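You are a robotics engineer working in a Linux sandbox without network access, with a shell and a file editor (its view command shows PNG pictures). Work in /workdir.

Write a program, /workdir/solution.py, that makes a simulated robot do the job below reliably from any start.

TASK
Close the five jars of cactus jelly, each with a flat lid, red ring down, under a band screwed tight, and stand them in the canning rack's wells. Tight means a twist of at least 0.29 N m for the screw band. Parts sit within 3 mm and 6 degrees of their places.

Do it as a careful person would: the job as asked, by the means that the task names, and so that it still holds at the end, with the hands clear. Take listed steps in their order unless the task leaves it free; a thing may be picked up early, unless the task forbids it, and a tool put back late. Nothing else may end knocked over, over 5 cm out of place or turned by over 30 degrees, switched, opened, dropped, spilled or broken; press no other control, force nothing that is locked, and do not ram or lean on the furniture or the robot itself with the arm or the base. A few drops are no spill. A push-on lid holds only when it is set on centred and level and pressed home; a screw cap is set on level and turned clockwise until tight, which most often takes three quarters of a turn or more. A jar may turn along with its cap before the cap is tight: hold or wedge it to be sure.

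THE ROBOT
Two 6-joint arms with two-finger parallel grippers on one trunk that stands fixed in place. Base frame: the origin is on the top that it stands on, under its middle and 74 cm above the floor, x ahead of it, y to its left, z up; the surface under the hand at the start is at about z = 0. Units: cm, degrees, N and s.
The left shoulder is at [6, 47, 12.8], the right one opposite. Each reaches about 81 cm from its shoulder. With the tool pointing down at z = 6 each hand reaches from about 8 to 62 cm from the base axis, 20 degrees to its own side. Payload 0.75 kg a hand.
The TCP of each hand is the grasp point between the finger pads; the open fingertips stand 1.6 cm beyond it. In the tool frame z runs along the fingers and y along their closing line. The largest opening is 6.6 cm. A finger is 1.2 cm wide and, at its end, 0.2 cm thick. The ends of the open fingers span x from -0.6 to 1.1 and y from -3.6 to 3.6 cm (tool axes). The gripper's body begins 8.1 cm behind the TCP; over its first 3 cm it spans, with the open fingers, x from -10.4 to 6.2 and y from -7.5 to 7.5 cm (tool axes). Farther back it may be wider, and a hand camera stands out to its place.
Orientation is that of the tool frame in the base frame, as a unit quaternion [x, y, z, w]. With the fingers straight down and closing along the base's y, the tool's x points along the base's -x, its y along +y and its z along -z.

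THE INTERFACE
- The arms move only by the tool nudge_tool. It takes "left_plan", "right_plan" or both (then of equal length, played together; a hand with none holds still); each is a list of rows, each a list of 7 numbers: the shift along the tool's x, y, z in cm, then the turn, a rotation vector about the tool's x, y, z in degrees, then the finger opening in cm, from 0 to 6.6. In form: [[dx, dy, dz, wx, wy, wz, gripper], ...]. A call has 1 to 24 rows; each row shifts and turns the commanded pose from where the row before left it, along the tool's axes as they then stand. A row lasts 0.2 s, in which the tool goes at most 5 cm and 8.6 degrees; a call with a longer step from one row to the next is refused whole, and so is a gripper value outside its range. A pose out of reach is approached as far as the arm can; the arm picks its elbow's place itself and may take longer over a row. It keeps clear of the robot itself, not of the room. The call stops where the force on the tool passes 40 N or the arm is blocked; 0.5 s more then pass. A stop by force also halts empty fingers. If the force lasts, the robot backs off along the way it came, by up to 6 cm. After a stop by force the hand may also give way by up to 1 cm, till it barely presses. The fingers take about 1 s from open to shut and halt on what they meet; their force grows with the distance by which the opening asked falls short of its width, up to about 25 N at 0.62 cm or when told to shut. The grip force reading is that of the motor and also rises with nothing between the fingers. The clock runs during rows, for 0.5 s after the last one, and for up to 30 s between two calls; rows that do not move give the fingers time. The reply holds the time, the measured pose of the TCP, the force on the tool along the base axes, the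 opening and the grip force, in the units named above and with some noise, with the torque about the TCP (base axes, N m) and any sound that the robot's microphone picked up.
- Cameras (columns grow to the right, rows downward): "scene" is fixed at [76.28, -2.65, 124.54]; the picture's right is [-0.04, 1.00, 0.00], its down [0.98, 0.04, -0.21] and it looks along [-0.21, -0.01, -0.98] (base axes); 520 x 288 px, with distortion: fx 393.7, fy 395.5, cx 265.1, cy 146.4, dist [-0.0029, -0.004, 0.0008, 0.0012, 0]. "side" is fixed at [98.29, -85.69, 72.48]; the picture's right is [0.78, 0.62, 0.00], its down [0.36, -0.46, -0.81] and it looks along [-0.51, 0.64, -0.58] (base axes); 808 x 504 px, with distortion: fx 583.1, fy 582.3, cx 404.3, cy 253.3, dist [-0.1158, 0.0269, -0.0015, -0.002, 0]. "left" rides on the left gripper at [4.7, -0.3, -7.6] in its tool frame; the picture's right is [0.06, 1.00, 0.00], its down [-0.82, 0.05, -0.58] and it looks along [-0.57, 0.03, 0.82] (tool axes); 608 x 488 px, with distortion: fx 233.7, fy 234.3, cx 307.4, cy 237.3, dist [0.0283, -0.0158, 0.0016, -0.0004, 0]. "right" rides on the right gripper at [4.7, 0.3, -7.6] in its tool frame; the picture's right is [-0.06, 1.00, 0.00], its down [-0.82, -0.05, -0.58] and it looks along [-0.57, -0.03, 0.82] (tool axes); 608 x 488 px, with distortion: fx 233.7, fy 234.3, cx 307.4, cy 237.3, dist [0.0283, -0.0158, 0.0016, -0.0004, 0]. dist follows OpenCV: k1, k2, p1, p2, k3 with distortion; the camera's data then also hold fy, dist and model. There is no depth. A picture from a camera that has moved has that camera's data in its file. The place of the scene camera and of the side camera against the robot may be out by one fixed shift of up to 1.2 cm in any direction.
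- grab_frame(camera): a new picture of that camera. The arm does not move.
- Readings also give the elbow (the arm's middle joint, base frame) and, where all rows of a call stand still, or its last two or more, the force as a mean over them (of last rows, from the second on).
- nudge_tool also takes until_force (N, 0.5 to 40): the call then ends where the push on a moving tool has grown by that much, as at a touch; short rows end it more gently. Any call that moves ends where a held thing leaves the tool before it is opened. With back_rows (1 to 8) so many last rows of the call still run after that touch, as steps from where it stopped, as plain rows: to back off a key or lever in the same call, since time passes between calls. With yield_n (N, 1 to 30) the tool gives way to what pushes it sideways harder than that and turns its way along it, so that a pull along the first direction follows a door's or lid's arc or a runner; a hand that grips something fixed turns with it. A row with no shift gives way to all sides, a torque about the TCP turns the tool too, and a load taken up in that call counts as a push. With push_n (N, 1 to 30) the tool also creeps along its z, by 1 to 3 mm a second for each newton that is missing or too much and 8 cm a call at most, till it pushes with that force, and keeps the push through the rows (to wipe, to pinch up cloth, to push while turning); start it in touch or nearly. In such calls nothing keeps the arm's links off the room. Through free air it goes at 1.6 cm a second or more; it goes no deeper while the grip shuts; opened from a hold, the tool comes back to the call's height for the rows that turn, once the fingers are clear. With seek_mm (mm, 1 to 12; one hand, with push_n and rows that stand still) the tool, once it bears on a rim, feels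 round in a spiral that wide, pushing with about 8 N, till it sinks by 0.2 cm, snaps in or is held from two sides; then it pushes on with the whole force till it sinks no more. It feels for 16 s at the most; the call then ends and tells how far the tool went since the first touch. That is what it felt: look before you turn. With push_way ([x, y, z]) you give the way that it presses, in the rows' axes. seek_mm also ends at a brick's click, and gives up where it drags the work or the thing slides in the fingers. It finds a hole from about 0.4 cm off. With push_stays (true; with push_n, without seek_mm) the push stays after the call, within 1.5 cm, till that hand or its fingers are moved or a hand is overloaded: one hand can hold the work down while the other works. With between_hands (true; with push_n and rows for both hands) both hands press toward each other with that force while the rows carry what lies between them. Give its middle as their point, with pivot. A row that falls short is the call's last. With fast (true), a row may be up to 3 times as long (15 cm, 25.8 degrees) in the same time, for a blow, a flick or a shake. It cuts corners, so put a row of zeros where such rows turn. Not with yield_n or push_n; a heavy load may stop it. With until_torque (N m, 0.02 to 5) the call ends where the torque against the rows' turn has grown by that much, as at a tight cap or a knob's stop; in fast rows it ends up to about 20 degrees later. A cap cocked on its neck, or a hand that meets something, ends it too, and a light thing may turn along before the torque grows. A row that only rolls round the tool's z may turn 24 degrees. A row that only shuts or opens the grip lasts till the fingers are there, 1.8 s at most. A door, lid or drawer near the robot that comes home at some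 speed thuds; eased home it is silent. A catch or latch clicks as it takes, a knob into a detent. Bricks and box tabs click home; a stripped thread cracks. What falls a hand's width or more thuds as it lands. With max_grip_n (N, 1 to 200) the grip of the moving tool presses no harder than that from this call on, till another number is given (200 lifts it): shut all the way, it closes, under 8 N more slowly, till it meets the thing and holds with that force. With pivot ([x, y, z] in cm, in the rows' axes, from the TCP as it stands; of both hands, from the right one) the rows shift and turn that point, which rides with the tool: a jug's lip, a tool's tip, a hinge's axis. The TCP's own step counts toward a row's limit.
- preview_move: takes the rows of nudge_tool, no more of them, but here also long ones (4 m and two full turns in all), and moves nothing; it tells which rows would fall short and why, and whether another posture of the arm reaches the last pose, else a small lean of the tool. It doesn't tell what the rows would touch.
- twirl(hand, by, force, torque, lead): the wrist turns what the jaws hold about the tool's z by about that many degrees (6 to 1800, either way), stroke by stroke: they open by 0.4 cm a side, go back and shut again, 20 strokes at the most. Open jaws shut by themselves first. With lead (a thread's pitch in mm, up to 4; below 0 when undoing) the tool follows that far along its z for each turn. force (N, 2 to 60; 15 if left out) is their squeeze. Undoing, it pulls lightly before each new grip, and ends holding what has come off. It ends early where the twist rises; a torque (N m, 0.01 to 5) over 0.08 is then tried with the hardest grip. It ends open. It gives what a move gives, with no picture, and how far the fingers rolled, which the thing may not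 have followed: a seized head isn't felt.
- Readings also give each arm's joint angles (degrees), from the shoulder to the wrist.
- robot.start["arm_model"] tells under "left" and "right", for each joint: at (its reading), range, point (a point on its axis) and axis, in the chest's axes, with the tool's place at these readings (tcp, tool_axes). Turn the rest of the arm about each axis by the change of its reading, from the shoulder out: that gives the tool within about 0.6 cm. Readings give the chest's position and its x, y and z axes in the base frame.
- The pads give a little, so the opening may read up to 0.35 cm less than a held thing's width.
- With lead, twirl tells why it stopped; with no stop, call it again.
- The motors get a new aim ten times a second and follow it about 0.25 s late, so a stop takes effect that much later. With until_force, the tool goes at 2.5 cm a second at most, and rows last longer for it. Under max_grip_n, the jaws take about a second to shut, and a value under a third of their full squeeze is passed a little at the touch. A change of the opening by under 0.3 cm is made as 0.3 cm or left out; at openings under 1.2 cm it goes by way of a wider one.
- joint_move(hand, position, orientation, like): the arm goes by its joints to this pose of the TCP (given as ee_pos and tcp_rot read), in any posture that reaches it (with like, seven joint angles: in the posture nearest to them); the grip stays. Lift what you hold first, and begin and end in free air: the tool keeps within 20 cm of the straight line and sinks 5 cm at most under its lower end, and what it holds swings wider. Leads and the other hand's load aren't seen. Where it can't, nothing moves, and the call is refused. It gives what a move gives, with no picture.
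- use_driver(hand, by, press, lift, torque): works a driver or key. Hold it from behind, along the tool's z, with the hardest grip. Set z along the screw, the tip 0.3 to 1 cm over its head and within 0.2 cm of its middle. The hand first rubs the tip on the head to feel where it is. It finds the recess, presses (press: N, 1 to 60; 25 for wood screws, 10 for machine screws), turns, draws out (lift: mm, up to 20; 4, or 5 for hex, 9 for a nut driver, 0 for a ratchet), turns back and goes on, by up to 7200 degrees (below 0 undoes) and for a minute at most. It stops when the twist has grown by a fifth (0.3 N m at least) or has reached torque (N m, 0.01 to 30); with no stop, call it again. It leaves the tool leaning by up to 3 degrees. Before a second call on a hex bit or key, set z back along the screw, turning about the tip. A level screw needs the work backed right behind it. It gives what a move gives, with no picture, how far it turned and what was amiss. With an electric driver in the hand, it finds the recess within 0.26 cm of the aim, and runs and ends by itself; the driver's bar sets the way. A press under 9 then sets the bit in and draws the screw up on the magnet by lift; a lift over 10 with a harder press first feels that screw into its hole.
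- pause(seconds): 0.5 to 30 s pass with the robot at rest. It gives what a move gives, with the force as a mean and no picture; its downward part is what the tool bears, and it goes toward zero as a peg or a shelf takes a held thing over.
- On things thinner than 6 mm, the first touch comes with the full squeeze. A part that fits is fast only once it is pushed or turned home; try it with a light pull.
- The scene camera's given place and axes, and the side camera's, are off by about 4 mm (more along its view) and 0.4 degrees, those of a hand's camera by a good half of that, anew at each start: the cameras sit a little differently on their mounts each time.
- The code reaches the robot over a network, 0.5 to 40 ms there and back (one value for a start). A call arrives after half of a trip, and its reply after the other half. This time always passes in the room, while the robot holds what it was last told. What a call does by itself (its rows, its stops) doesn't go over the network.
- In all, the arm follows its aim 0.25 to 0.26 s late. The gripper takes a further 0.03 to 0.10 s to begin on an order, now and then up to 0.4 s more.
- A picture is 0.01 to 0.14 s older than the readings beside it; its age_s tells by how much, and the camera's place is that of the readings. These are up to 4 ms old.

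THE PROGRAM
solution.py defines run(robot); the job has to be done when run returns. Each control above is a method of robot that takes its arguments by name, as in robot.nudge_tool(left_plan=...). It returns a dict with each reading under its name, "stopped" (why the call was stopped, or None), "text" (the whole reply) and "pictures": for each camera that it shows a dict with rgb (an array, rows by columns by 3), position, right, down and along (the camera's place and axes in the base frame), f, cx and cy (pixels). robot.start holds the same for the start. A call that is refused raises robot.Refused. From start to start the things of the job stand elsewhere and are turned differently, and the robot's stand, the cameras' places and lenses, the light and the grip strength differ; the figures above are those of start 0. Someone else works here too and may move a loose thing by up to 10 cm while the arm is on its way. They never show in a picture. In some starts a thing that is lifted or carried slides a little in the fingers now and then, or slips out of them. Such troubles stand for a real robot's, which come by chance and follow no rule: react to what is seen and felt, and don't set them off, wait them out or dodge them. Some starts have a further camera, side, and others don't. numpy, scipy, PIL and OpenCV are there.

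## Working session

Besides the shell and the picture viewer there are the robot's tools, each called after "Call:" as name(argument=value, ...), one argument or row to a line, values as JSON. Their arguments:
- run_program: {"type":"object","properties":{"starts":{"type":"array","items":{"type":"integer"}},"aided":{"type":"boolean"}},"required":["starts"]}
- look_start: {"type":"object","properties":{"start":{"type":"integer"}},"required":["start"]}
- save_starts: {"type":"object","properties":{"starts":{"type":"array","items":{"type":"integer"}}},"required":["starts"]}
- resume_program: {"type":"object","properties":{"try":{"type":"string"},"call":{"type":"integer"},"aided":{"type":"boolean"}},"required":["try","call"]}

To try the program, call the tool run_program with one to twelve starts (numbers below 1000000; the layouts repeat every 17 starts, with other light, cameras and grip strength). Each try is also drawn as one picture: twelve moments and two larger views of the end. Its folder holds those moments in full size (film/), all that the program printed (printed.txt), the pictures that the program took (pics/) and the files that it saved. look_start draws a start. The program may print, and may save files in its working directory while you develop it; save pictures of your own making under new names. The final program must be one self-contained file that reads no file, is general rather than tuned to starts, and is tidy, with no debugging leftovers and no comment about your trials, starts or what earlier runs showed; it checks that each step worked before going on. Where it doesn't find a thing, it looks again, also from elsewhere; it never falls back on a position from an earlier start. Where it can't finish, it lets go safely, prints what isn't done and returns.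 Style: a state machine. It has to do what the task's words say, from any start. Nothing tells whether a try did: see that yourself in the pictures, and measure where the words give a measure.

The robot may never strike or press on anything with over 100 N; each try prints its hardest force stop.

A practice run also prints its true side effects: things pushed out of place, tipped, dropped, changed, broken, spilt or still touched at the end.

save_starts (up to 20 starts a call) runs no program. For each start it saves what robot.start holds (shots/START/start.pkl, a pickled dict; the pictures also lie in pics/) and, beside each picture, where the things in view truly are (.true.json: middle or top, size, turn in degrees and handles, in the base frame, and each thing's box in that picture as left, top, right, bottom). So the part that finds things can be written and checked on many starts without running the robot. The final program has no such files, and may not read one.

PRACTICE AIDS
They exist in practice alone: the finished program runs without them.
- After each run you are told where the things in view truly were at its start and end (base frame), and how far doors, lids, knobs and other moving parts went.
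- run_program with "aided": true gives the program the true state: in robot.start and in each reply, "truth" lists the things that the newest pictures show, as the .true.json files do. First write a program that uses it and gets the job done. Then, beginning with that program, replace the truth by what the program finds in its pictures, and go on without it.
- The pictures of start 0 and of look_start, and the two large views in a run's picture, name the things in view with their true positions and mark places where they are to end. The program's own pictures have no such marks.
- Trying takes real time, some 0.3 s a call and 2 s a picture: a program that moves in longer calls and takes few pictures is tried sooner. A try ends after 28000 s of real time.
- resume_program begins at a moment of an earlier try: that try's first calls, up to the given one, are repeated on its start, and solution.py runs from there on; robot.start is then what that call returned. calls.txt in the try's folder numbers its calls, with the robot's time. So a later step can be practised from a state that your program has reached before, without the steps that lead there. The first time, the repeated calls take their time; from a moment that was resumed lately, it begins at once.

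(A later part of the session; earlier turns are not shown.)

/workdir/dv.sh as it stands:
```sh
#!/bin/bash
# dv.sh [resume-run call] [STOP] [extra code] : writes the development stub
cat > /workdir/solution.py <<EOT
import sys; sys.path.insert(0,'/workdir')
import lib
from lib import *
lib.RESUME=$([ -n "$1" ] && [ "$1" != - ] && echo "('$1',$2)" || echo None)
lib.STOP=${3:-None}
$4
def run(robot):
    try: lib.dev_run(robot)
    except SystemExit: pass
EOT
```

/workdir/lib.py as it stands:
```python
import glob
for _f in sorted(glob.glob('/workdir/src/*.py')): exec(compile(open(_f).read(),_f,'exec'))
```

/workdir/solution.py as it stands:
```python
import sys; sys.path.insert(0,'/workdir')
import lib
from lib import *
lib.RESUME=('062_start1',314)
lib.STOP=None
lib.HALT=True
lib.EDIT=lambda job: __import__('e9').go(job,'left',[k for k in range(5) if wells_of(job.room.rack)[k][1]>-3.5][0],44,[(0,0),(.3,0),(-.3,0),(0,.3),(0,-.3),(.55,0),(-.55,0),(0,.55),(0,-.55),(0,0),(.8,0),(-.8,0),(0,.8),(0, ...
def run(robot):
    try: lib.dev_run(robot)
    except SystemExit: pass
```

```bash
cd /workdir && ./dv.sh && cat solution.py && cat ed.py ld.py t22.py
```

```text
import sys; sys.path.insert(0,'/workdir')
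import lib
from lib import *
lib.RESUME=None
lib.STOP=None

def run(robot):
    try: lib.dev_run(robot)
    except SystemExit: pass
class F:
    def __init__(s,p): s.p='/workdir/src/'+p; s.s=open(s.p).read()
    def rep(s,a,b):
        assert s.s.count(a)==1,(s.s.count(a),a); s.s=s.s.replace(a,b); return s
    def between(s,a,b,new):
        assert s.s.count(a)==1,(s.s.count(a),a); i=s.s.index(a); j=s.s.index(b,i); s.s=s.s[:i]+new+s.s[j:]; return s
    def __enter__(s): return s
    def __exit__(s,t,*a):
        if t is None: open(s.p,'w').write(s.s)
from lib import *; import builtins; print=builtins.print
import glob,json,os
def folder(run): return sorted(glob.glob('/workdir/runs/%s*'%run))[0]
def job_of(run,call=None):
    d=folder(run); calls=sorted(int(f.split('_')[-1][:-4]) for f in glob.glob(d+'/state_*.pkl'))
    return pickle.load(open(d+'/state_%d.pkl'%(calls[-1] if call is None else call),'rb'))[0]
def shots_of(run,job=None,want=None):
    """count -> shot"""
    d=folder(run); out={}
    pics=[f for f in sorted(glob.glob(d+'/pics/*.png'),key=lambda f:int(os.path.basename(f).split('_')[0])) if not os.path.basename(f).startswith('000_')]
    grabs=[int(l.split()[0]) for l in open(d+'/calls.txt') if 'grab_frame' in l][-len(pics):]
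    by=dict(zip(grabs,pics))
    for count,hand,origin,axes,tool,q,width,focal,middle,dist,held in pickle.load(open(d+'/shots.pkl','rb')):
        if count not in by or want and not want(count,held): continue
        f=by[count]; assert hand in f,(f,hand)
        sh=Shot(dict(rgb=cv2.imread(f)[...,::-1],position=origin,right=axes[0],down=axes[1],along=axes[2],f=focal[0],fy=focal[1],cx=middle[0],cy=middle[1],dist=dist))
        sh.tool,sh.q,sh.hand,sh.width,sh.file=tool,q,hand,width,f; sh.held=held and Part(*held)
        sh.hide_fingers(*tool,width)
        if job: getattr(job,hand).place(sh)
        out[count]=sh
    return out
def canvas(sh,zoom=1): return cv2.resize(np.ascontiguousarray(sh.image[...,::-1]).astype(np.uint8),None,fx=zoom,fy=zoom,interpolation=cv2.INTER_CUBIC)
def dots(im,sh,pts,zoom=1,col=(0,255,0)):
    for p in (sh.project(pts)+.5)*zoom-.5:
        if np.abs(p).max()<5000: cv2.circle(im,(int(p[0]*16),int(p[1]*16)),20,col,-1,8,4)
def sheet(ims,cols,name='w/a.png'):
    H=max(i.shape[0] for i in ims);W=max(i.shape[1] for i in ims)
    out=np.zeros((H*((len(ims)+cols-1)//cols),W*cols,3),np.uint8)
    for k,i in enumerate(ims): out[k//cols*H:k//cols*H+i.shape[0],k%cols*W:k%cols*W+i.shape[1]]=i
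    cv2.imwrite('/workdir/'+name,out)
from ld import *
import sys
ims=[]
for spec in sys.argv[2:]:
    run,calls=spec.split(':'); S=shots_of(run,None,lambda c,h:str(c) in calls.split(','))
    for c in calls.split(','):
        sh=S[int(c)]; im=canvas(sh)
        if sh.held: draw(sh,sh.held.kind,sh.held.moved(*sh.tool),im)
        cv2.putText(im,run+':'+c,(3,14),0,0.5,(0,255,0),1); ims.append(im)
sheet(ims,int(sys.argv[1]))
```

Call:
run_program(
  starts=[1,2,3,5,6,8],
  aided=true,
)

```text
start 1: the program ran to its end; ended at 1342 s after 872 calls; force stops 2, the hardest at 45 N; side effects: none; picture: runs/074_start1/film.png
truly, at the start (base frame, cm): canning rack middle [51.0, -10.0, 1.9], turned 90.0 degrees; jelly jar middle [47.8, -53.2, 5.8], turned 123.0 degrees; flat lid middle [63.2, 10.9, 2.4], turned 89.0 degrees; jelly jar middle [63.3, -47.1, 5.8], turned 151.0 degrees; flat lid middle [63.4, 21.3, 2.4], turned 89.0 degrees; jelly jar middle [51.7, -39.6, 5.8], turned 93.0 degrees; flat lid middle [63.6, 31.7, 2.4], turned 89.0 degrees; jelly jar middle [37.9, -53.9, 5.8], turned -5.0 degrees; flat lid middle [63.8, 42.1, 2.4], turned 89.0 degrees; jelly jar middle [36.1, -38.5, 5.8], turned 103.0 degrees; flat lid middle [52.3, 16.4, 2.4], turned 89.0 degrees; screw band middle [39.3, 8.8, 1.8], turned 162.0 degrees; screw band middle [36.3, 21.0, 1.8], turned -144.0 degrees; screw band middle [41.6, 32.2, 1.8], turned 89.0 degrees; screw band middle [42.0, 47.5, 1.7], turned -160.0 degrees; screw band middle [52.7, 37.2, 1.8], turned 89.0 degrees
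truly, at the end (base frame, cm): canning rack middle [51.1, -10.6, 1.9], turned 91.0 degrees; jelly jar middle [47.8, -53.2, 5.8], turned 123.0 degrees; flat lid middle [39.8, 10.9, 10.6], turned 41.0 degrees; jelly jar middle [39.8, 10.8, 5.8], turned -177.0 degrees; flat lid middle [63.4, 21.4, 2.4], turned 89.0 degrees; jelly jar middle [52.3, 4.0, 3.5], turned -100.0 degrees; flat lid middle [63.7, 31.8, 2.4], turned 89.0 degrees; jelly jar middle [37.9, -53.9, 5.8], turned -5.0 degrees; flat lid middle [63.9, 42.2, 2.4], turned 89.0 degrees; jelly jar middle [57.9, -5.6, 5.6], turned 123.0 degrees; flat lid middle [57.9, -5.6, 10.4], turned 81.0 degrees; screw band middle [39.8, 10.8, 10.2], turned 35.0 degrees; screw band middle [57.9, -5.6, 10.0], turned 79.0 degrees; screw band middle [41.7, 32.3, 1.8], turned 89.0 degrees; screw band middle [42.0, 47.6, 1.7], turned -160.0 degrees; screw band middle [52.8, 37.2, 1.8], turned 89.0 degrees
108 Trouble: stopped in row 1 (left hand): the force on the tool passed its limit at 45 N (the readings are from after the stop)
113 Trouble: the jar in work is not seen
117 Trouble: the jar in work is not seen
121 Trouble: the jar in work is not seen
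642 Trouble: stopped in row 2 (left hand): the force on the tool passed its limit at 44 N (the readings are from after the stop)
731 Trouble: the band does not get tight
751 Trouble: the band does not get tight
771 Trouble: the band does not get tight
791 Trouble: the band does not get tight
811 Trouble: the band does not get tight
831 Trouble: the band does not get tight
851 Trouble: the band does not get tight
871 Trouble: the band does not get tight
872 Not done: 4 of the jars do not stand closed in the rack.

start 2: the program ran to its end; ended at 1966 s after 1356 calls; force stops 0; side effects: none; picture: runs/074_start2/film.png
truly, at the start (base frame, cm): canning rack middle [55.5, -9.0, 1.9], turned 93.0 degrees; jelly jar middle [68.1, -48.8, 5.8], turned -105.0 degrees; flat lid middle [65.7, 12.2, 2.4], turned 93.0 degrees; jelly jar middle [58.4, -34.9, 5.8], turned 167.0 degrees; flat lid middle [65.2, 22.6, 2.4], turned 93.0 degrees; jelly jar middle [40.2, -53.3, 5.8], turned 61.0 degrees; flat lid middle [64.7, 33.0, 2.4], turned 93.0 degrees; jelly jar middle [39.1, -41.6, 5.8], turned -70.0 degrees; flat lid middle [64.2, 43.4, 2.4], turned 93.0 degrees; jelly jar middle [46.8, -31.1, 5.8], turned -178.0 degrees; flat lid middle [54.5, 16.9, 2.4], turned 93.0 degrees; screw band middle [43.7, 11.2, 1.8], turned 93.0 degrees; screw band middle [43.0, 26.4, 1.8], turned 92.0 degrees; screw band middle [52.9, 26.4, 1.8], turned -67.0 degrees; screw band middle [39.0, 43.7, 1.8], turned -158.0 degrees; screw band middle [53.5, 37.7, 1.8], turned 93.0 degrees
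truly, at the end (base frame, cm): canning rack middle [55.5, -9.0, 1.9], turned 93.0 degrees; jelly jar middle [62.6, -13.4, 5.6], turned -112.0 degrees; flat lid middle [62.1, -3.7, 10.4], turned 102.0 degrees; jelly jar middle [52.7, -1.3, 5.6], turned -157.0 degrees; flat lid middle [52.7, -1.3, 10.4], turned 64.0 degrees; jelly jar middle [43.6, 10.6, 5.8], turned 137.0 degrees; flat lid middle [47.3, -9.5, 10.4], turned 38.0 degrees; jelly jar middle [47.4, -9.5, 5.6], turned -43.0 degrees; flat lid middle [62.6, -13.4, 10.4], turned -24.0 degrees; jelly jar middle [62.1, -3.7, 5.6], turned 163.0 degrees; flat lid middle [52.2, 18.0, 2.2], turned 177.0 degrees; screw band middle [52.7, -1.3, 10.0], turned -54.0 degrees; screw band middle [34.7, 3.0, 0.8], turned -157.0 degrees; screw band middle [62.1, -3.7, 10.0], turned 133.0 degrees; screw band middle [62.6, -13.4, 10.0], turned -1.0 degrees; screw band middle [47.4, -9.5, 10.0], turned -61.0 degrees
64 Trouble: the fingers have missed the band's wall
69 Trouble: the band is not where it was
202 Trouble: the fingers have missed the band's wall
1099 Trouble: a part is missing
1131 Trouble: a part is missing
1163 Trouble: a part is missing
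1195 Trouble: a part is missing
1227 Trouble: a part is missing
1259 Trouble: a part is missing
1291 Trouble: a part is missing
1323 Trouble: a part is missing
1355 Trouble: a part is missing
1356 Not done: 1 of the jars do not stand closed in the rack.

start 3: the program ran to its end; ended at 1683 s after 1125 calls; force stops 3, the hardest at 59 N; side effects: cj jar0 broken; picture: runs/074_start3/film.png
truly, at the start (base frame, cm): canning rack middle [52.1, -4.1, 1.9], turned 3.0 degrees; jelly jar middle [50.8, -49.0, 5.8], turned 145.0 degrees; flat lid middle [59.4, 18.0, 2.4], turned 93.0 degrees; jelly jar middle [61.6, -28.0, 5.8], turned 7.0 degrees; flat lid middle [58.8, 28.4, 2.4], turned 93.0 degrees; jelly jar middle [61.4, -47.4, 5.8], turned 71.0 degrees; flat lid middle [58.3, 38.8, 2.4], turned 93.0 degrees; jelly jar middle [34.2, -26.4, 5.8], turned 8.0 degrees; flat lid middle [57.7, 49.2, 2.4], turned 93.0 degrees; jelly jar middle [46.3, -23.2, 5.8], turned 15.0 degrees; flat lid middle [48.1, 22.6, 2.4], turned 93.0 degrees; screw band middle [37.4, 16.8, 1.8], turned 93.0 degrees; screw band middle [34.0, 27.2, 1.8], turned -111.0 degrees; screw band middle [36.3, 37.6, 1.8], turned 93.0 degrees; screw band middle [32.9, 47.8, 1.8], turned 4.0 degrees; screw band middle [47.0, 43.4, 1.8], turned 93.0 degrees
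truly, at the end (base frame, cm): canning rack middle [52.1, -4.1, 1.9], turned 4.0 degrees; jelly jar middle [1282.4, -1392.0, -6070.4], turned -102.0 degrees; flat lid middle [47.5, -11.0, 10.4], turned -7.0 degrees; jelly jar middle [40.6, 24.3, 4.4], turned 11.0 degrees; flat lid middle [39.5, 33.9, 2.4], turned -50.0 degrees; jelly jar middle [44.0, -2.0, 5.6], turned 114.0 degrees; flat lid middle [30.4, 18.1, 0.9], turned 147.0 degrees; jelly jar middle [47.6, -11.0, 5.6], turned -67.0 degrees; flat lid middle [44.0, -1.9, 10.4], turned -7.0 degrees; jelly jar middle [57.4, -10.4, 5.6], turned -29.0 degrees; flat lid middle [57.3, -10.4, 10.4], turned 18.0 degrees; screw band middle [39.6, 34.2, 1.8], turned -68.0 degrees; screw band middle [57.4, -10.4, 10.0], turned 85.0 degrees; screw band middle [47.6, -11.0, 10.0], turned -97.0 degrees; screw band middle [33.0, 47.8, 1.8], turned 4.0 degrees; screw band middle [44.0, -2.0, 10.0], turned -99.0 degrees
58 Trouble: the fingers have missed the band's wall
397 Trouble: the jar in work is not seen
401 Trouble: the jar in work is not seen
405 Trouble: the jar in work is not seen
409 Trouble: the jar in work is not seen
500 Trouble: stopped in row 5 (left hand): the force on the tool passed its limit at 59 N (the readings are from after the stop)
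544 Trouble: stopped in row 1 (left hand): the force on the tool passed its limit at 41 N (the readings are from after the stop)
588 Trouble: stopped in row 5 (left hand): the force on the tool passed its limit at 45 N (the readings are from after the stop)
835 Trouble: stopped in row 14 (right hand): the held thing left the tool
939 Trouble: the lid does not sit in the fingers as it should
1125 Not done: 2 of the jars do not stand closed in the rack.

start 5: the program ran to its end; ended at 1471 s after 943 calls; force stops 0; side effects: none; picture: runs/074_start5/film.png
truly, at the start (base frame, cm): canning rack middle [48.9, -11.1, 1.9], turned 87.0 degrees; jelly jar middle [49.4, -53.8, 5.8], turned -8.0 degrees; flat lid middle [64.0, 13.1, 2.4], turned 92.0 degrees; jelly jar middle [60.7, -30.5, 5.8], turned 121.0 degrees; flat lid middle [63.6, 23.5, 2.4], turned 92.0 degrees; jelly jar middle [60.8, -51.4, 5.8], turned 140.0 degrees; flat lid middle [63.3, 33.9, 2.4], turned 92.0 degrees; jelly jar middle [39.4, -52.1, 5.8], turned -86.0 degrees; flat lid middle [63.0, 44.3, 2.4], turned 92.0 degrees; jelly jar middle [42.0, -37.1, 5.8], turned 132.0 degrees; flat lid middle [52.8, 17.9, 2.4], turned 92.0 degrees; screw band middle [39.4, 10.7, 1.8], turned -171.0 degrees; screw band middle [35.4, 22.6, 1.7], turned -179.0 degrees; screw band middle [41.3, 33.2, 1.8], turned 92.0 degrees; screw band middle [36.4, 45.8, 1.6], turned -128.0 degrees; screw band middle [52.9, 37.8, 1.8], turned 75.0 degrees
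truly, at the end (base frame, cm): canning rack middle [49.0, -11.2, 1.9], turned 87.0 degrees; jelly jar middle [56.1, -6.6, 5.6], turned 14.0 degrees; flat lid middle [55.6, -16.5, 10.4], turned 24.0 degrees; jelly jar middle [29.9, 14.3, 3.4], turned 91.0 degrees; flat lid middle [46.1, -18.8, 10.4], turned 7.0 degrees; jelly jar middle [55.5, -16.5, 5.6], turned 127.0 degrees; flat lid middle [56.2, -6.7, 10.4], turned 8.0 degrees; jelly jar middle [46.0, -18.8, 5.6], turned -77.0 degrees; flat lid middle [63.0, 44.3, 2.4], turned 92.0 degrees; jelly jar middle [39.0, -0.9, 5.3], turned 158.0 degrees; flat lid middle [52.3, 35.9, 2.8], turned 153.0 degrees; screw band middle [46.0, -18.8, 10.0], turned 34.0 degrees; screw band middle [55.5, -16.5, 10.0], turned 33.0 degrees; screw band middle [56.1, -6.6, 10.0], turned -74.0 degrees; screw band middle [36.4, 45.9, 1.6], turned -127.0 degrees; screw band middle [52.8, 37.9, 1.8], turned 75.0 degrees
150 Trouble: the jar in work is not seen
154 Trouble: the jar in work is not seen
158 Trouble: the jar in work is not seen
162 Trouble: the jar in work is not seen
220 Trouble: the lid is not where it was
225 Trouble: the jar in work is not seen
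229 Trouble: the jar in work is not seen
233 Trouble: the jar in work is not seen
302 Trouble: the jar is not where it was
943 Not done: 2 of the jars do not stand closed in the rack.

start 6: the program ran to its end; ended at 1010 s after 615 calls; force stops 0; side effects: cj lid4 is still touched; picture: runs/074_start6/film.png
truly, at the start (base frame, cm): canning rack middle [50.8, -7.8, 1.9], turned 179.0 degrees; jelly jar middle [68.5, -52.8, 5.8], turned 59.0 degrees; flat lid middle [61.9, 13.1, 2.4], turned 90.0 degrees; jelly jar middle [62.6, -38.1, 5.8], turned -23.0 degrees; flat lid middle [62.0, 23.5, 2.4], turned 90.0 degrees; jelly jar middle [53.5, -42.6, 5.8], turned 92.0 degrees; flat lid middle [62.0, 33.9, 2.4], turned 90.0 degrees; jelly jar middle [40.4, -45.8, 5.8], turned 34.0 degrees; flat lid middle [62.0, 44.3, 2.4], turned 90.0 degrees; jelly jar middle [53.4, -53.4, 5.8], turned -39.0 degrees; flat lid middle [50.9, 18.3, 2.4], turned 90.0 degrees; screw band middle [39.9, 13.1, 1.8], turned 90.0 degrees; screw band middle [36.5, 24.0, 1.8], turned -25.0 degrees; screw band middle [48.9, 28.8, 1.8], turned 3.0 degrees; screw band middle [34.3, 44.5, 1.8], turned -87.0 degrees; screw band middle [45.5, 44.3, 1.8], turned 130.0 degrees
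truly, at the end (base frame, cm): canning rack middle [50.9, -7.9, 1.9], turned 179.0 degrees; jelly jar middle [38.4, 3.1, 4.8], turned 133.0 degrees; flat lid middle [61.9, 13.1, 2.4], turned 90.0 degrees; jelly jar middle [28.0, 20.4, 3.4], turned -93.0 degrees; flat lid middle [62.0, 23.5, 2.4], turned 90.0 degrees; jelly jar middle [31.5, 3.8, 4.8], turned 107.0 degrees; flat lid middle [62.0, 33.9, 2.4], turned 90.0 degrees; jelly jar middle [40.2, 22.2, 4.4], turned -63.0 degrees; flat lid middle [62.0, 44.3, 2.4], turned 90.0 degrees; jelly jar middle [27.6, 13.0, 3.4], turned 79.0 degrees; flat lid middle [33.9, 47.4, 24.1], turned 122.0 degrees; screw band middle [38.8, 34.2, 1.8], turned 118.0 degrees; screw band middle [35.5, 27.6, 1.8], turned -21.0 degrees; screw band middle [48.9, 28.8, 1.8], turned 3.0 degrees; screw band middle [34.3, 44.5, 1.8], turned -87.0 degrees; screw band middle [45.5, 44.3, 1.8], turned 130.0 degrees
137 Trouble: the jar in work is not seen
141 Trouble: the jar in work is not seen
145 Trouble: the jar in work is not seen
149 Trouble: the jar in work is not seen
205 Trouble: the jar in work is not seen
209 Trouble: the jar in work is not seen
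213 Trouble: the jar in work is not seen
217 Trouble: the jar in work is not seen
276 Trouble: the jar in work is not seen
280 Trouble: the jar in work is not seen
284 Trouble: the jar in work is not seen
288 Trouble: the jar in work is not seen
346 Trouble: the lid is not where it was
381 Trouble: the lid is not where it was
410 Trouble: the lid is not where it was
445 Trouble: the lid is not where it was
482 Trouble: the lid is not where it was
513 Trouble: the lid is not where it was
518 Trouble: the jar in work is not seen
572 Trouble: the band is not where it was
577 Trouble: the jar in work is not seen
581 Trouble: the jar in work is not seen
585 Trouble: the jar in work is not seen
615 Not done: 5 of the jars do not stand closed in the rack.

start 8: the program ran to its end; ended at 1240 s after 720 calls; force stops 9, the hardest at 43 N; side effects: cj jar0 is still touched; picture: runs/074_start8/film.png
truly, at the start (base frame, cm): canning rack middle [54.5, -9.8, 1.9], turned 87.0 degrees; jelly jar middle [55.3, -52.2, 5.8], turned -106.0 degrees; flat lid middle [63.9, 11.5, 2.4], turned 90.0 degrees; jelly jar middle [57.1, -29.0, 5.8], turned 12.0 degrees; flat lid middle [63.8, 21.9, 2.4], turned 90.0 degrees; jelly jar middle [68.3, -33.8, 5.8], turned -177.0 degrees; flat lid middle [63.8, 32.3, 2.4], turned 90.0 degrees; jelly jar middle [42.1, -50.7, 5.8], turned 152.0 degrees; flat lid middle [63.7, 42.7, 2.4], turned 90.0 degrees; jelly jar middle [42.7, -33.0, 5.8], turned 167.0 degrees; flat lid middle [52.8, 16.7, 2.4], turned 90.0 degrees; screw band middle [41.9, 11.4, 1.8], turned 90.0 degrees; screw band middle [41.8, 21.8, 1.8], turned 90.0 degrees; screw band middle [41.8, 32.2, 1.8], turned 90.0 degrees; screw band middle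 [39.1, 44.2, 1.8], turned -120.0 degrees; screw band middle [52.7, 37.5, 1.8], turned 90.0 degrees
truly, at the end (base frame, cm): canning rack middle [54.5, -9.8, 1.9], turned 87.0 degrees; jelly jar middle [41.2, 6.5, 12.7], turned -31.0 degrees; flat lid middle [35.8, 11.0, 4.7], turned 47.0 degrees; jelly jar middle [38.6, -2.0, 3.4], turned -7.0 degrees; flat lid middle [63.8, 21.9, 2.4], turned 90.0 degrees; jelly jar middle [39.5, 7.9, 4.5], turned 70.0 degrees; flat lid middle [63.8, 32.3, 2.4], turned 90.0 degrees; jelly jar middle [42.1, -50.7, 5.8], turned 152.0 degrees; flat lid middle [63.7, 42.7, 2.4], turned 90.0 degrees; jelly jar middle [61.5, -5.1, 5.6], turned 154.0 degrees; flat lid middle [61.4, -5.1, 10.4], turned 28.0 degrees; screw band middle [36.1, 10.7, 4.7], turned -128.0 degrees; screw band middle [61.5, -5.1, 10.0], turned -47.0 degrees; screw band middle [41.8, 32.1, 1.8], turned 90.0 degrees; screw band middle [39.1, 44.1, 1.8], turned -120.0 degrees; screw band middle [52.7, 37.4, 1.8], turned 90.0 degrees
113 Trouble: the jar in work is not seen
117 Trouble: the jar in work is not seen
121 Trouble: the jar in work is not seen
125 Trouble: the jar in work is not seen
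614 Trouble: stopped in row 4 (left hand): the force on the tool passed its limit at 40 N (the readings are from after the stop)
630 Trouble: the jar in work is not seen
634 Trouble: the jar in work is not seen
638 Trouble: the jar in work is not seen
688 Trouble: stopped in row 1 (right hand): the force on the tool passed its limit at 40 N (the readings are from after the stop)
692 Trouble: stopped in row 1 (right hand): the force on the tool passed its limit at 40 N (the readings are from after the stop)
696 Trouble: stopped in row 1 (right hand): the force on the tool passed its limit at 41 N (the readings are from after the stop)
700 Trouble: stopped in row 1 (right hand): the force on the tool passed its limit at 41 N (the readings are from after the stop)
704 Trouble: stopped in row 1 (right hand): the force on the tool passed its limit at 42 N (the readings are from after the stop)
708 Trouble: stopped in row 1 (right hand): the force on the tool passed its limit at 40 N (the readings are from after the stop)
712 Trouble: stopped in row 10 (right hand): the force on the tool passed its limit at 40 N (the readings are from after the stop)
716 Trouble: stopped in row 1 (right hand): the force on the tool passed its limit at 43 N (the readings are from after the stop)
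720 Not done: 4 of the jars do not stand closed in the rack.
```

```bash
cd /workdir && sed -n 1,200p runs/074_start6/log.txt | cut -c1-220 | sed -n 8,90p
```

```text
51 station [38.27 11.2   1.  ] 15
51 == next_step t 112 real 168
51 == take_band t 112 real 168
53 examine band [40.03 12.49  2.72] lean 0.7 q 0.69 1.00 | true [39.9, 13.1, 1.8] d [ 0.12 -0.62  0.09] tilt 0
61 hold band q 0.92 0.56 moved [-0.29  0.12  0.03] 1.2 w 0.83 32.9 ahead/up [0.3  0.65] True
61 hold band [39.77 12.66  5.95] lean 1.0 q 0.92 0.56 | true [39.7, 13.3, 5.1] d [ 0.09 -0.64  0.02] tilt 0
61 == put_aside t 125 real 187
65 hold band q 0.85 0.55 moved [ 0.02  0.01 -0.02] 0.4 w 0.83 32.9 ahead/up [0.32 0.61] True
65 hold band [39.29 33.63  5.67] lean 0.2 q 0.85 0.55 | true [38.8, 34.3, 4.7] d [ 0.49 -0.67  0.14] tilt 1
71 == next_step t 139 real 209
71 == take_jar t 139 real 209
74 examine jar [ 61.65 -38.96  10.65] lean 1.7 q 0.93 1.00 | true [62.6, -38.1, 5.8] d [-0.83 -0.93  0.05] tilt 0
76 examine jar [ 61.68 -38.91  10.7 ] lean 1.0 q 0.54 1.00 | true [62.6, -38.1, 5.8] d [-0.87 -0.89  0.1 ] tilt 0
86 hold jar q 0.57 0.80 moved [ 0.08 -0.01  0.04] 1.4 w 6.52 30.2 ahead/up [0.34 1.71] True
86 hold jar [ 61.35 -38.72  13.37] lean 1.3 q 0.57 0.80 | true [62.3, -38.0, 8.4] d [-0.96 -0.83  0.17] tilt 1
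86 == bring_jar t 158 real 234
91 hold jar q 0.59 0.80 moved [ 0.09  0.02 -0.02] 0.8 w 6.52 30.1 ahead/up [0.4  1.69] True
91 hold jar [38.52 11.14 13.47] lean 0.8 q 0.59 0.80 | true [38.2, 11.4, 8.7] d [ 0.27 -0.3  -0.03] tilt 1
98 == inspect_station t 179 real 272
102 work shows jar off 0.32 rise 0.05 lean 1.2
102 top jar [38.19 10.89 10.65] lean 1.2 q 0.88 1.00 | true [38.1, 11.6, 5.8] d [ 0.09 -0.82  0.05] tilt 0
102 == take_lid t 188 real 283
105 examine lid [51.19 17.41  2.5 ] lean 1.2 q 0.79 1.00 | true [50.9, 18.3, 2.4] d [ 0.29 -0.9  -0.08] tilt 0
115 at [-0.06 -0.01  0.06] [ 8.5 -4.4 -3.2]
118 hold lid q 0.61 0.84 moved [-0.13 -0.03  0.18] 1.2 w 6.34 8.5 ahead/up [-0.74  1.36] True
118 hold lid [51.11 17.46  5.64] lean 1.3 q 0.61 0.84 | true [50.9, 18.4, 5.5] d [ 0.21 -0.94 -0.04] tilt 1
118 == set_lid t 205 real 307
122 hold lid q 0.50 0.84 moved [-0.    0.   -0.03] 1.2 w 6.34 8.4 ahead/up [-0.72  1.33] True
122 hold lid [39.8   9.1  14.45] lean 1.2 q 0.50 0.84 | true [39.7, 9.8, 14.3] d [ 0.11 -0.71 -0.03] tilt 0
122 under it [-0.01  0.    0.02] q 0.89 0.38
129 lowered [ 0.06 -0.73  1.17] [ 0.9 -1.7 18.9]
133 == inspect_station t 222 real 351
137 Trouble: the jar in work is not seen
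137 == regroup t 226 real 362
137 == take_stock t 226 real 362
141 Trouble: the jar in work is not seen
141 == regroup t 231 real 374
141 == take_stock t 231 real 374
145 Trouble: the jar in work is not seen
145 == regroup t 236 real 389
145 == take_stock t 236 real 389
149 Trouble: the jar in work is not seen
149 == regroup t 242 real 401
149 == take_stock t 242 real 401
178 == next_step t 288 real 508
178 == take_jar t 288 real 508
180 examine jar [ 52.38 -43.21  10.61] lean 1.0 q 0.83 1.00 | true [53.5, -42.6, 5.8] d [-1.07 -0.68  0.01] tilt 0
182 examine jar [ 52.39 -43.16  10.64] lean 0.8 q 0.65 1.00 | true [53.5, -42.6, 5.8] d [-1.06 -0.61  0.04] tilt 0
188 hold jar q 0.59 0.83 moved [0.37 0.32 0.03] 0.7 w 6.52 30.2 ahead/up [0.61 1.63] True
188 hold jar [ 52.39 -43.26  13.49] lean 0.9 q 0.59 0.83 | true [53.4, -42.8, 8.6] d [-1.01 -0.54  0.09] tilt 0
188 == bring_jar t 300 real 538
193 hold jar q 0.64 0.82 moved [ 0.06 -0.04  0.01] 0.5 w 6.52 30.6 ahead/up [0.59 1.64] True
193 hold jar [38.65 11.09 13.75] lean 0.3 q 0.64 0.82 | true [38.4, 11.3, 9.0] d [ 0.25 -0.24 -0.05] tilt 0
200 == inspect_station t 321 real 593
205 Trouble: the jar in work is not seen
205 == regroup t 332 real 617
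205 == take_stock t 332 real 617
209 Trouble: the jar in work is not seen
209 == regroup t 337 real 629
209 == take_stock t 337 real 629
213 Trouble: the jar in work is not seen
213 == regroup t 342 real 642
213 == take_stock t 342 real 642
217 Trouble: the jar in work is not seen
217 == regroup t 347 real 654
217 == take_stock t 347 real 654
225 new lid [39.   33.29  2.54] lean 17.8 q 0.36 1.00 | true [37.4, 36.7, 15.7] d [  1.56  -3.46 -13.33] tilt 16
227 new band [39.17 33.33  2.98] lean 1.4 q 0.90 0.70 | true [38.8, 34.1, 1.8] d [ 0.36 -0.79  0.35] tilt 0
227 new lid [50.12 28.79  1.89] lean 5.9 q 0.36 0.73 | true [62.0, 33.9, 2.4] d [-11.87  -5.13  -0.68] tilt 0
246 == next_step t 394 real 761
246 == take_jar t 394 real 761
248 examine jar [ 39.24 -46.19  10.52] lean 1.1 q 0.82 1.00 | true [40.4, -45.8, 5.8] d [-1.11 -0.46 -0.08] tilt 0
250 examine jar [ 39.19 -46.11  10.57] lean 0.8 q 0.61 1.00 | true [40.4, -45.8, 5.8] d [-1.2  -0.38 -0.03] tilt 0
259 hold jar q 0.64 0.84 moved [ 0.69  0.17 -0.  ] 1.2 w 6.55 30.8 ahead/up [0.81 1.5 ] True
259 hold jar [ 39.46 -45.79  13.4 ] lean 1.1 q 0.64 0.84 | true [40.6, -45.5, 8.6] d [-1.19 -0.37 -0.  ] tilt 1
259 == bring_jar t 409 real 795
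264 hold jar q 0.54 0.88 moved [ 0.01 -0.03 -0.01] 2.7 w 6.55 30.9 ahead/up [0.75 1.5 ] True
264 hold jar [38.31 11.51 14.  ] lean 3.2 q 0.54 0.88 | true [38.1, 12.0, 9.3] d [ 0.31 -0.25 -0.1 ] tilt 3
271 == inspect_station t 430 real 858
276 Trouble: the jar in work is not seen
276 == regroup t 441 real 880
276 == take_stock t 441 real 880
280 Trouble: the jar in work is not seen
```

View /workdir/runs/074_start6/film.png

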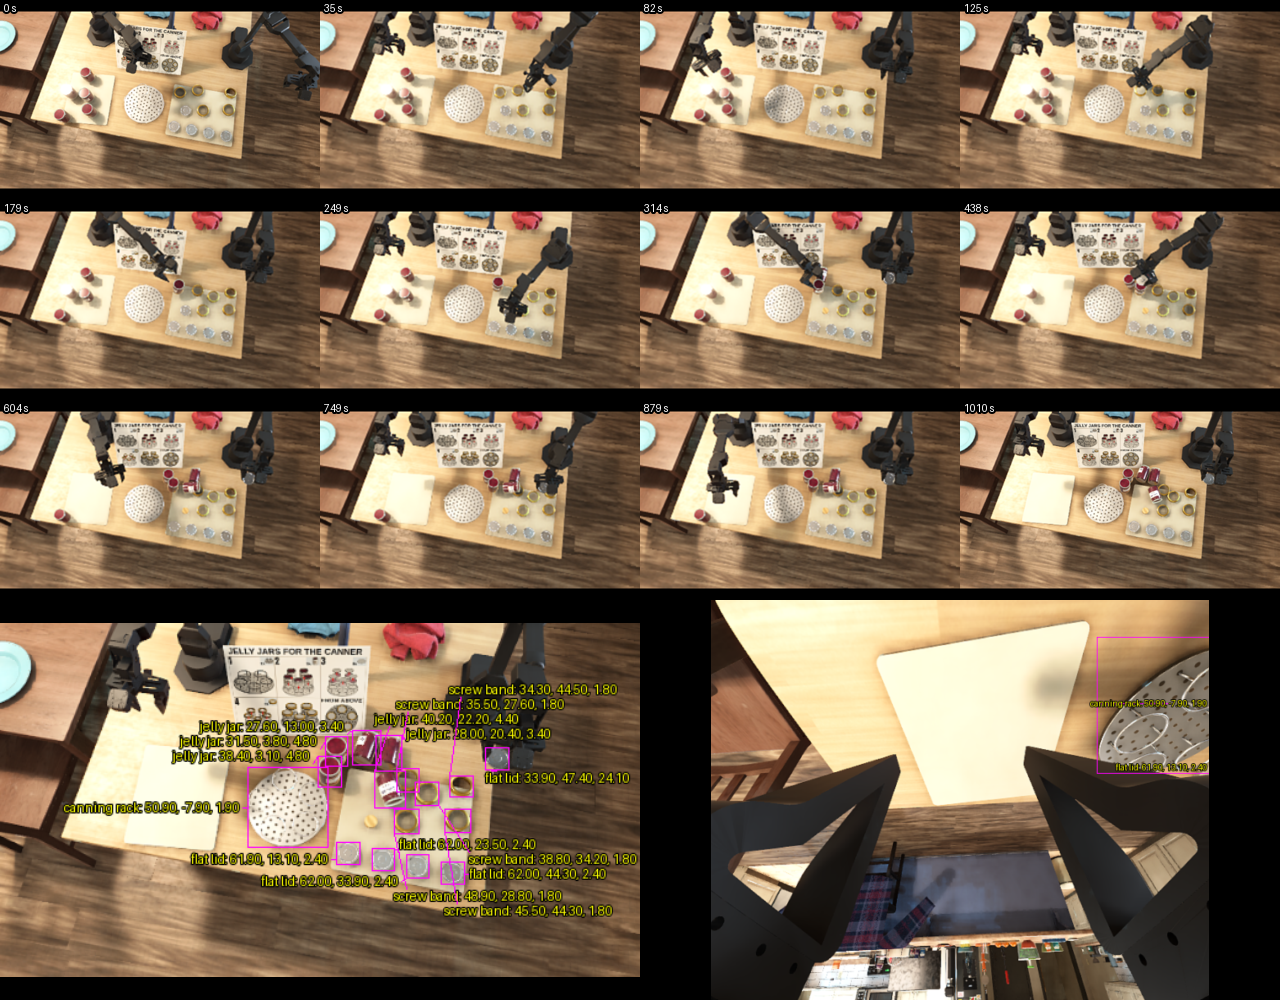

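```bash
cd /workdir && for s in 1 2 3 5 6 8; do echo "--- $s"; awk '/== set_lid/{p=1} /== (take_band|tighten|regroup|take_lid)/{p=0} p' runs/074_start$s/log.txt | grep -E "hold lid q|lowered|work shows|Trouble|stop" | cut -c1-150; done
```

```text
--- 1
176 hold lid q 0.62 0.83 moved [ 0.01 -0.02 -0.02] 0.4 w 6.35 8.0 ahead/up [-0.71  1.35] True
184 lowered [ 0.16 -0.56  1.2 ] [-3.2  3.  17.1]
189 work shows lid off 0.43 rise 0.33 lean 3.7
206 hold lid q 0.66 0.93 moved [ 0.01 -0.01 -0.02] 0.4 w 6.52 6.7 ahead/up [-0.76  0.63] True
218 lowered [-0.12 -0.09 -0.03] [-1.9 -1.5 -0.7]
224 work shows lid off 0.07 rise 0.18 lean 0.9
470 hold lid q 0.54 0.81 moved [-0.   -0.02  0.01] 1.0 w 6.31 8.2 ahead/up [-0.95  1.34] True
478 lowered [ 0.11 -0.29  0.49] [-2.7  1.1  5.6]
483 work shows lid off 0.05 rise 0.16 lean 0.9
--- 2
141 hold lid q 0.56 0.84 moved [-0.01  0.01  0.02] 0.4 w 6.35 7.9 ahead/up [-0.66  1.39] True
149 lowered [ 0.07 -0.28  1.19] [-4.6  3.9 14.7]
155 work shows lid off 0.51 rise 0.19 lean 0.7
236 hold lid q 0.37 0.80 moved [-0.03  0.08  0.04] 0.4 w 6.27 6.5 ahead/up [-1.4   1.16] True
236 hold lid q 0.37 0.80 moved [ 0.   -0.02  0.05] 1.9 w 6.27 6.5 ahead/up [-1.3   1.17] True
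236 hold lid q 0.36 0.78 moved [ 0.48 -0.3   0.85] 16.7 w 6.27 6.5 ahead/up [-0.77  1.96] True
248 lowered [ 0.02 -0.1   0.16] [ 4.7 -4.3  3.7]
253 work shows lid off 0.10 rise 0.21 lean 0.8
374 hold lid q 0.54 0.90 moved [-0.08  0.03  0.02] 1.3 w 6.5 6.3 ahead/up [-0.88  0.91] True
383 lowered [ 0.01 -0.19  0.07] [ 1.9 -3.1 -0.6]
390 work shows lid off 0.13 rise 0.24 lean 0.7
561 hold lid q 0.61 0.87 moved [-0.02  0.02  0.02] 0.6 w 6.35 8.9 ahead/up [-0.83  1.26] True
569 lowered [ 0.05 -0.18  0.44] [-1.9  2.9  5.4]
574 work shows lid off 0.03 rise 0.25 lean 0.6
741 hold lid q 0.53 0.85 moved [-0.18  0.2   0.1 ] 2.5 w 6.31 5.8 ahead/up [-1.    1.34] True
747 lowered [ 0.04 -0.27  0.39] [-0.7  1.1  4.8]
752 work shows lid off 0.09 rise 0.23 lean 0.8
914 hold lid q 0.54 0.86 moved [-0.02  0.02  0.04] 1.1 w 6.35 8.4 ahead/up [-0.88  1.29] True
922 lowered [ 0.01 -0.28  1.14] [-4.1  3.7 13.7]
928 work shows lid off 0.52 rise 0.21 lean 1.1
--- 3
119 hold lid q 0.60 0.85 moved [-0.16  0.12  0.09] 1.0 w 6.3 7.3 ahead/up [-0.98  1.29] True
127 lowered [ 0.08 -0.23  0.18] [ 5.3 -5.3  3.6]
132 work shows lid off 0.10 rise 0.17 lean 0.2
323 hold lid q 0.61 0.85 moved [ 0.02 -0.01 -0.01] 0.4 w 6.35 8.2 ahead/up [-0.69  1.26] True
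331 lowered [ 0.18 -0.19  0.26] [ 7.  -7.8  8.8]
336 work shows lid off 0.47 rise 0.20 lean 0.2
481 hold lid q 0.61 0.86 moved [-0.   -0.01  0.  ] 0.4 w 6.35 7.8 ahead/up [-0.87  1.16] True
489 lowered [ 0.09 -0.23  0.27] [-3.7  2.5  0.9]
494 work shows lid off 0.11 rise 0.23 lean 0.1
910 hold lid q 0.58 0.84 moved [0.01 0.03 0.  ] 0.3 w 6.35 8.7 ahead/up [-0.61  1.31] True
917 lowered [ 0.13 -0.47  1.17] [ 1.5 -3.5 19.3]
923 work shows lid off 1.85 rise 0.32 lean 4.1
993 hold lid q 0.54 0.83 moved [-0.03  0.03  0.  ] 1.1 w 6.23 6.7 ahead/up [-1.4   1.35] True
1001 lowered [-0.02  0.01  0.05] [ 1.  -0.3 -0.4]
1006 work shows lid off 0.06 rise 0.23 lean 0.2
--- 5
108 hold lid q 0.63 0.89 moved [-0.02  0.03  0.03] 0.3 w 6.4 9.2 ahead/up [-0.32  1.25] True
116 lowered [ 0.61 -0.12  1.12] [ 2.5 -1.1 20.3]
122 work shows lid off 0.90 rise 0.40 lean 0.4
135 hold lid q 0.59 0.93 moved [-0.   -0.01 -0.01] 0.4 w 6.5 6.3 ahead/up [-0.7   0.66] True
142 lowered [ 0.02  0.06 -0.02] [ 0.6 -1.9  2.9]
150 Trouble: the jar in work is not seen
302 hold lid q 0.53 0.83 moved [-0.03  0.04  0.01] 0.6 w 6.32 8.9 ahead/up [-1.04  1.08] True
302 Trouble: the jar is not where it was
339 hold lid q 0.56 0.85 moved [ 0. -0.  0.] 0.3 w 6.32 8.5 ahead/up [-1.04  1.08] True
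351 lowered [ 0.1  -0.08  0.18] [-0.5  0.6  4.3]
356 work shows lid off 0.05 rise 0.28 lean 0.4
554 hold lid q 0.53 0.88 moved [-0.03  0.04  0.06] 1.2 w 6.36 9.3 ahead/up [-0.83  1.2 ] True
561 lowered [ 0.22 -0.12  0.35] [-2.4  4.3  4.4]
567 work shows lid off 0.10 rise 0.22 lean 0.5
766 hold lid q 0.60 0.87 moved [-0.02  0.02  0.03] 0.8 w 6.36 8.9 ahead/up [-0.81  1.22] True
778 lowered [0.04 0.02 0.15] [-1.2  1.6  4.6]
784 work shows lid off 0.06 rise 0.23 lean 0.5
--- 6
122 hold lid q 0.50 0.84 moved [-0.    0.   -0.03] 1.2 w 6.34 8.4 ahead/up [-0.72  1.33] True
129 lowered [ 0.06 -0.73  1.17] [ 0.9 -1.7 18.9]
137 Trouble: the jar in work is not seen
--- 8
175 hold lid q 0.65 0.87 moved [ 0.    0.01 -0.02] 0.6 w 6.36 7.1 ahead/up [-1.05  1.15] True
183 lowered [ 0.12 -0.07  0.28] [-2.2  2.4 -2.1]
189 work shows lid off 0.06 rise 0.18 lean 0.6
386 hold lid q 0.55 0.90 moved [ 0.01 -0.02 -0.01] 0.2 w 6.43 8.4 ahead/up [-1.18  0.83] True
392 lowered [ 0.01 -0.05  0.03] [ 1.  -1.6  2.8]
398 work shows lid off 0.03 rise 0.14 lean 0.6
```

```bash
cd /workdir && grep -n "def lid_grips" -A14 old/src_071/f_job.py; grep -n "def take_lid" -A75 old/src_071/f_job.py; grep -n "CORNER\|LID_OPENING" old/src_071/*.py | head
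```

```text
31:def lid_grips(yaw, normal, height):
32-    """A lid is wider than the hand opens, so the fingers' corners take it just short of its middle."""
33-    for off, pitch in itertools.product((0, 20, -20, 40, -40), (20, 28, 36, 43, 12, 5) if height > 1 else (5, 12)):
34-        depth, tilt = min(0.42, height - np.sin(pitch * RADIAN)), swing(UP, normal)
35-        yield Grip(CORNER, tilt @ (-(0.68 - 0.006 * (pitch - 20)) * heading(yaw + off) - depth * UP), tilt @ attitude(yaw + off, pitch))
36-
37-
38-def band_grips(yaw, normal):
39-    """A band is pinched by its wall."""
40-    for off, pitch, side in itertools.product((0, 25, -25, 50, -50), (15, 3, 27), (1, -1)):
41-        r = swing(UP, normal) @ attitude(yaw + off, pitch)
42-        yield Grip(PAD, -side * 3.25 * r[:, 1] - (0.55 - 0.5 * np.sin(pitch * RADIAN)) * normal, r)
43-
44-
45-def neck_grips(yaw, pitch):
476:    def take_lid(self, lid=None):
477-        def grips(lid):
478-            """A lid that lies askew on the jar is best taken from the side where it stands out."""
479-            normal, height = lid.normal if lid.lean > 4 else UP, max(lid.centre[2] - self.room.floor(lid.centre), 0.36)
480-            if self.under(lid):
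481-                yield from lid_grips(bearing(self.work.centre - lid.centre), normal, height)
482-            yield from lid_grips(arm.facing(lid.centre) + self.change, normal, 0.36 if self.under(lid) else height)
483-
484-        arm = self.left
485-        lid, grip = self.choose("lid", lid, grips)
486-        arm.travel(CORNER, lid.centre - 1.5 * grip.ahead + 3.4 * UP, grip.r)
487-        lid = self.recheck(lid)
488-        grip = self.best_grip(arm, [lid], grips, self.under(lid))[1]
489-        arm.put(CORNER, lid.centre + grip.offset - 1.2 * grip.ahead, grip.r, step=1.2, exact=0.07)
490-        lid = self.recheck(lid, 1.2)
491-        arm.put(CORNER, lid.centre + grip.offset, step=0.4, exact=0.1)
492-        arm.fingers(LID_OPENING)
493-        if not arm.gripping:
494-            log("w", arm.width)  # DEV
495-            raise Trouble("the fingers have missed the lid")
496-        self.room.forget(lid)
497-        arm.hold(lid)
498-        arm.shift(3 * UP, step=1.0)
499-        self.check_hold(arm)
500-        return self.set_lid if self.work else self.next_step
501-
502-    def over_jar(self, kind, height, short=0.0):
503-        """Brings the held part over the jar, which shows a top of this kind, till its own top is this much higher."""
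504-        arm, top = self.left, self.work.centre
505-        r = self.carrying_attitude(arm, top)
506-        arm.travel(arm.held.centre, top + (height() + 3.0) * UP + 1.5 * cross(r[:, 1], UP), r, exact=0.2)
507-        found = locate(self.check_hold(arm), kind, top, UP, 1.0, 0.4, 2.0)
508-        log("under it", found.centre - top, "q %.2f %.2f" % (found.quality, found.shown))  # DEV
509-        if not seen_well(found):
510-            raise Trouble("the jar is not where it was")
511-        self.work.centre = at_height(found.centre, top[2])
512-        top = self.work.centre - short * cross(r[:, 1], UP)
513-        arm.put(arm.held.centre, top + (height() + 1.0) * UP, levelled(arm.aim[1], arm.held), step=1.0, exact=0.06)
514-        arm.put(arm.held.centre, top + height() * UP, step=0.35, exact=0.06)
515-
516-    def set_lid(self):
517-        """A lid may stay between the opened fingers; they then wipe it off on the jar's rim."""
518-        def hangs():
519-            shot = arm.look()
520-            guess = lid.moved(*shot.tool)
521-            found = locate(shot, "lid", guess.centre, guess.normal, 0.8, 0.5, 10.0)
522-            return seen_well(found) and size(found.centre - guess.centre) < 1.1
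523-
524-        arm = self.left
525-        self.over_jar("jar", lambda: (arm.held.centre - CORNER) @ arm.held.normal + 0.17, short=0.08)
526-        lid, back = arm.held, cross(UP, arm.aim[1][:, 1])
527-        arm.let_go()
528-        arm.shift(2.0 * UP, step=0.7)
529-        if hangs():
530-            log("wipe")  # DEV
531-            for way in (-2.5 * UP, 0.5 * back - 0.3 * UP, back, 3.5 * UP):
532-                arm.shift(way, step=size(way) / 5, learn=False)
533-            if hangs():
534-                arm.fingers(LID_OPENING)
535-                arm.held = lid
536-                raise Trouble("the lid has stayed in the fingers")
537-        return self.inspect_station
538-
539-    def take_band(self, band=None, then=None):
540-        def grips(band):
541-            return band_grips(arm.facing(band.centre) + self.change, band.normal)
542-
543-        arm = self.left
544-        band, grip = self.choose("band", band, grips)
545-        arm.travel(CORNER, band.centre + 4.5 * UP + grip.ahead, grip.r)
546-        band = self.recheck(band)
547-        arm.opening = 2.6
548-        grip = self.best_grip(arm, [band], grips, self.under(band))[1]
549-        arm.travel(PAD, band.centre + grip.offset + 2 * band.normal, grip.r, (band, *self.under(band)), exact=0.12)
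550-        arm.put(PAD, band.centre + grip.offset, step=0.6, exact=0.08)
551-        if not 0.4 < arm.fingers(0.0) < 1.3:
old/src_071/b_vision.py:29:CORNER, PAD = np.array([TIP_FRONT, 0.0, TIP_Z]), np.array([0.4, 0.0, TIP_Z])
old/src_071/c_arm.py:5:OPEN, LID_OPENING = 6.6, 6.28
old/src_071/c_arm.py:161:        return self.pose[0] + self.pose[1] @ CORNER
old/src_071/c_arm.py:257:                self.put(CORNER, at, step=0.15)
old/src_071/c_arm.py:263:        self.bias, self.aim = bias, (self.corner - self.aim[1] @ CORNER, self.aim[1])
old/src_071/c_arm.py:382:        for detour, force in (([], 200.0), ([OPEN - 0.5], 4.0), ([OPEN - 0.5], 200.0))[self.opening == LID_OPENING:]:
old/src_071/f_job.py:35:        yield Grip(CORNER, tilt @ (-(0.68 - 0.006 * (pitch - 20)) * heading(yaw + off) - depth * UP), tilt @ attitude(yaw + off, pitch))
old/src_071/f_job.py:52:    return [Grip(CORNER, (BODY_GRIP - CLOSED_HEIGHT) * UP - BODY_CHORD * heading(yaw + off), attitude(yaw + off, pitch), stops)
old/src_071/f_job.py:210:            log("hold", found.kind, "q %.2f %.2f" % (found.quality, found.shown), "moved", r @ (found.centre - held.centre), "%.1f" % angle_between(found.normal, held.normal), "w", arm.width, arm.read("finger_force"), "ahead/up", ((r @ (found.centre - CORNER)) @ np.array([cross(r[:, 1], UP), UP]).T), arm.touches(found))  # DEV
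old/src_071/f_job.py:486:        arm.travel(CORNER, lid.centre - 1.5 * grip.ahead + 3.4 * UP, grip.r)
```

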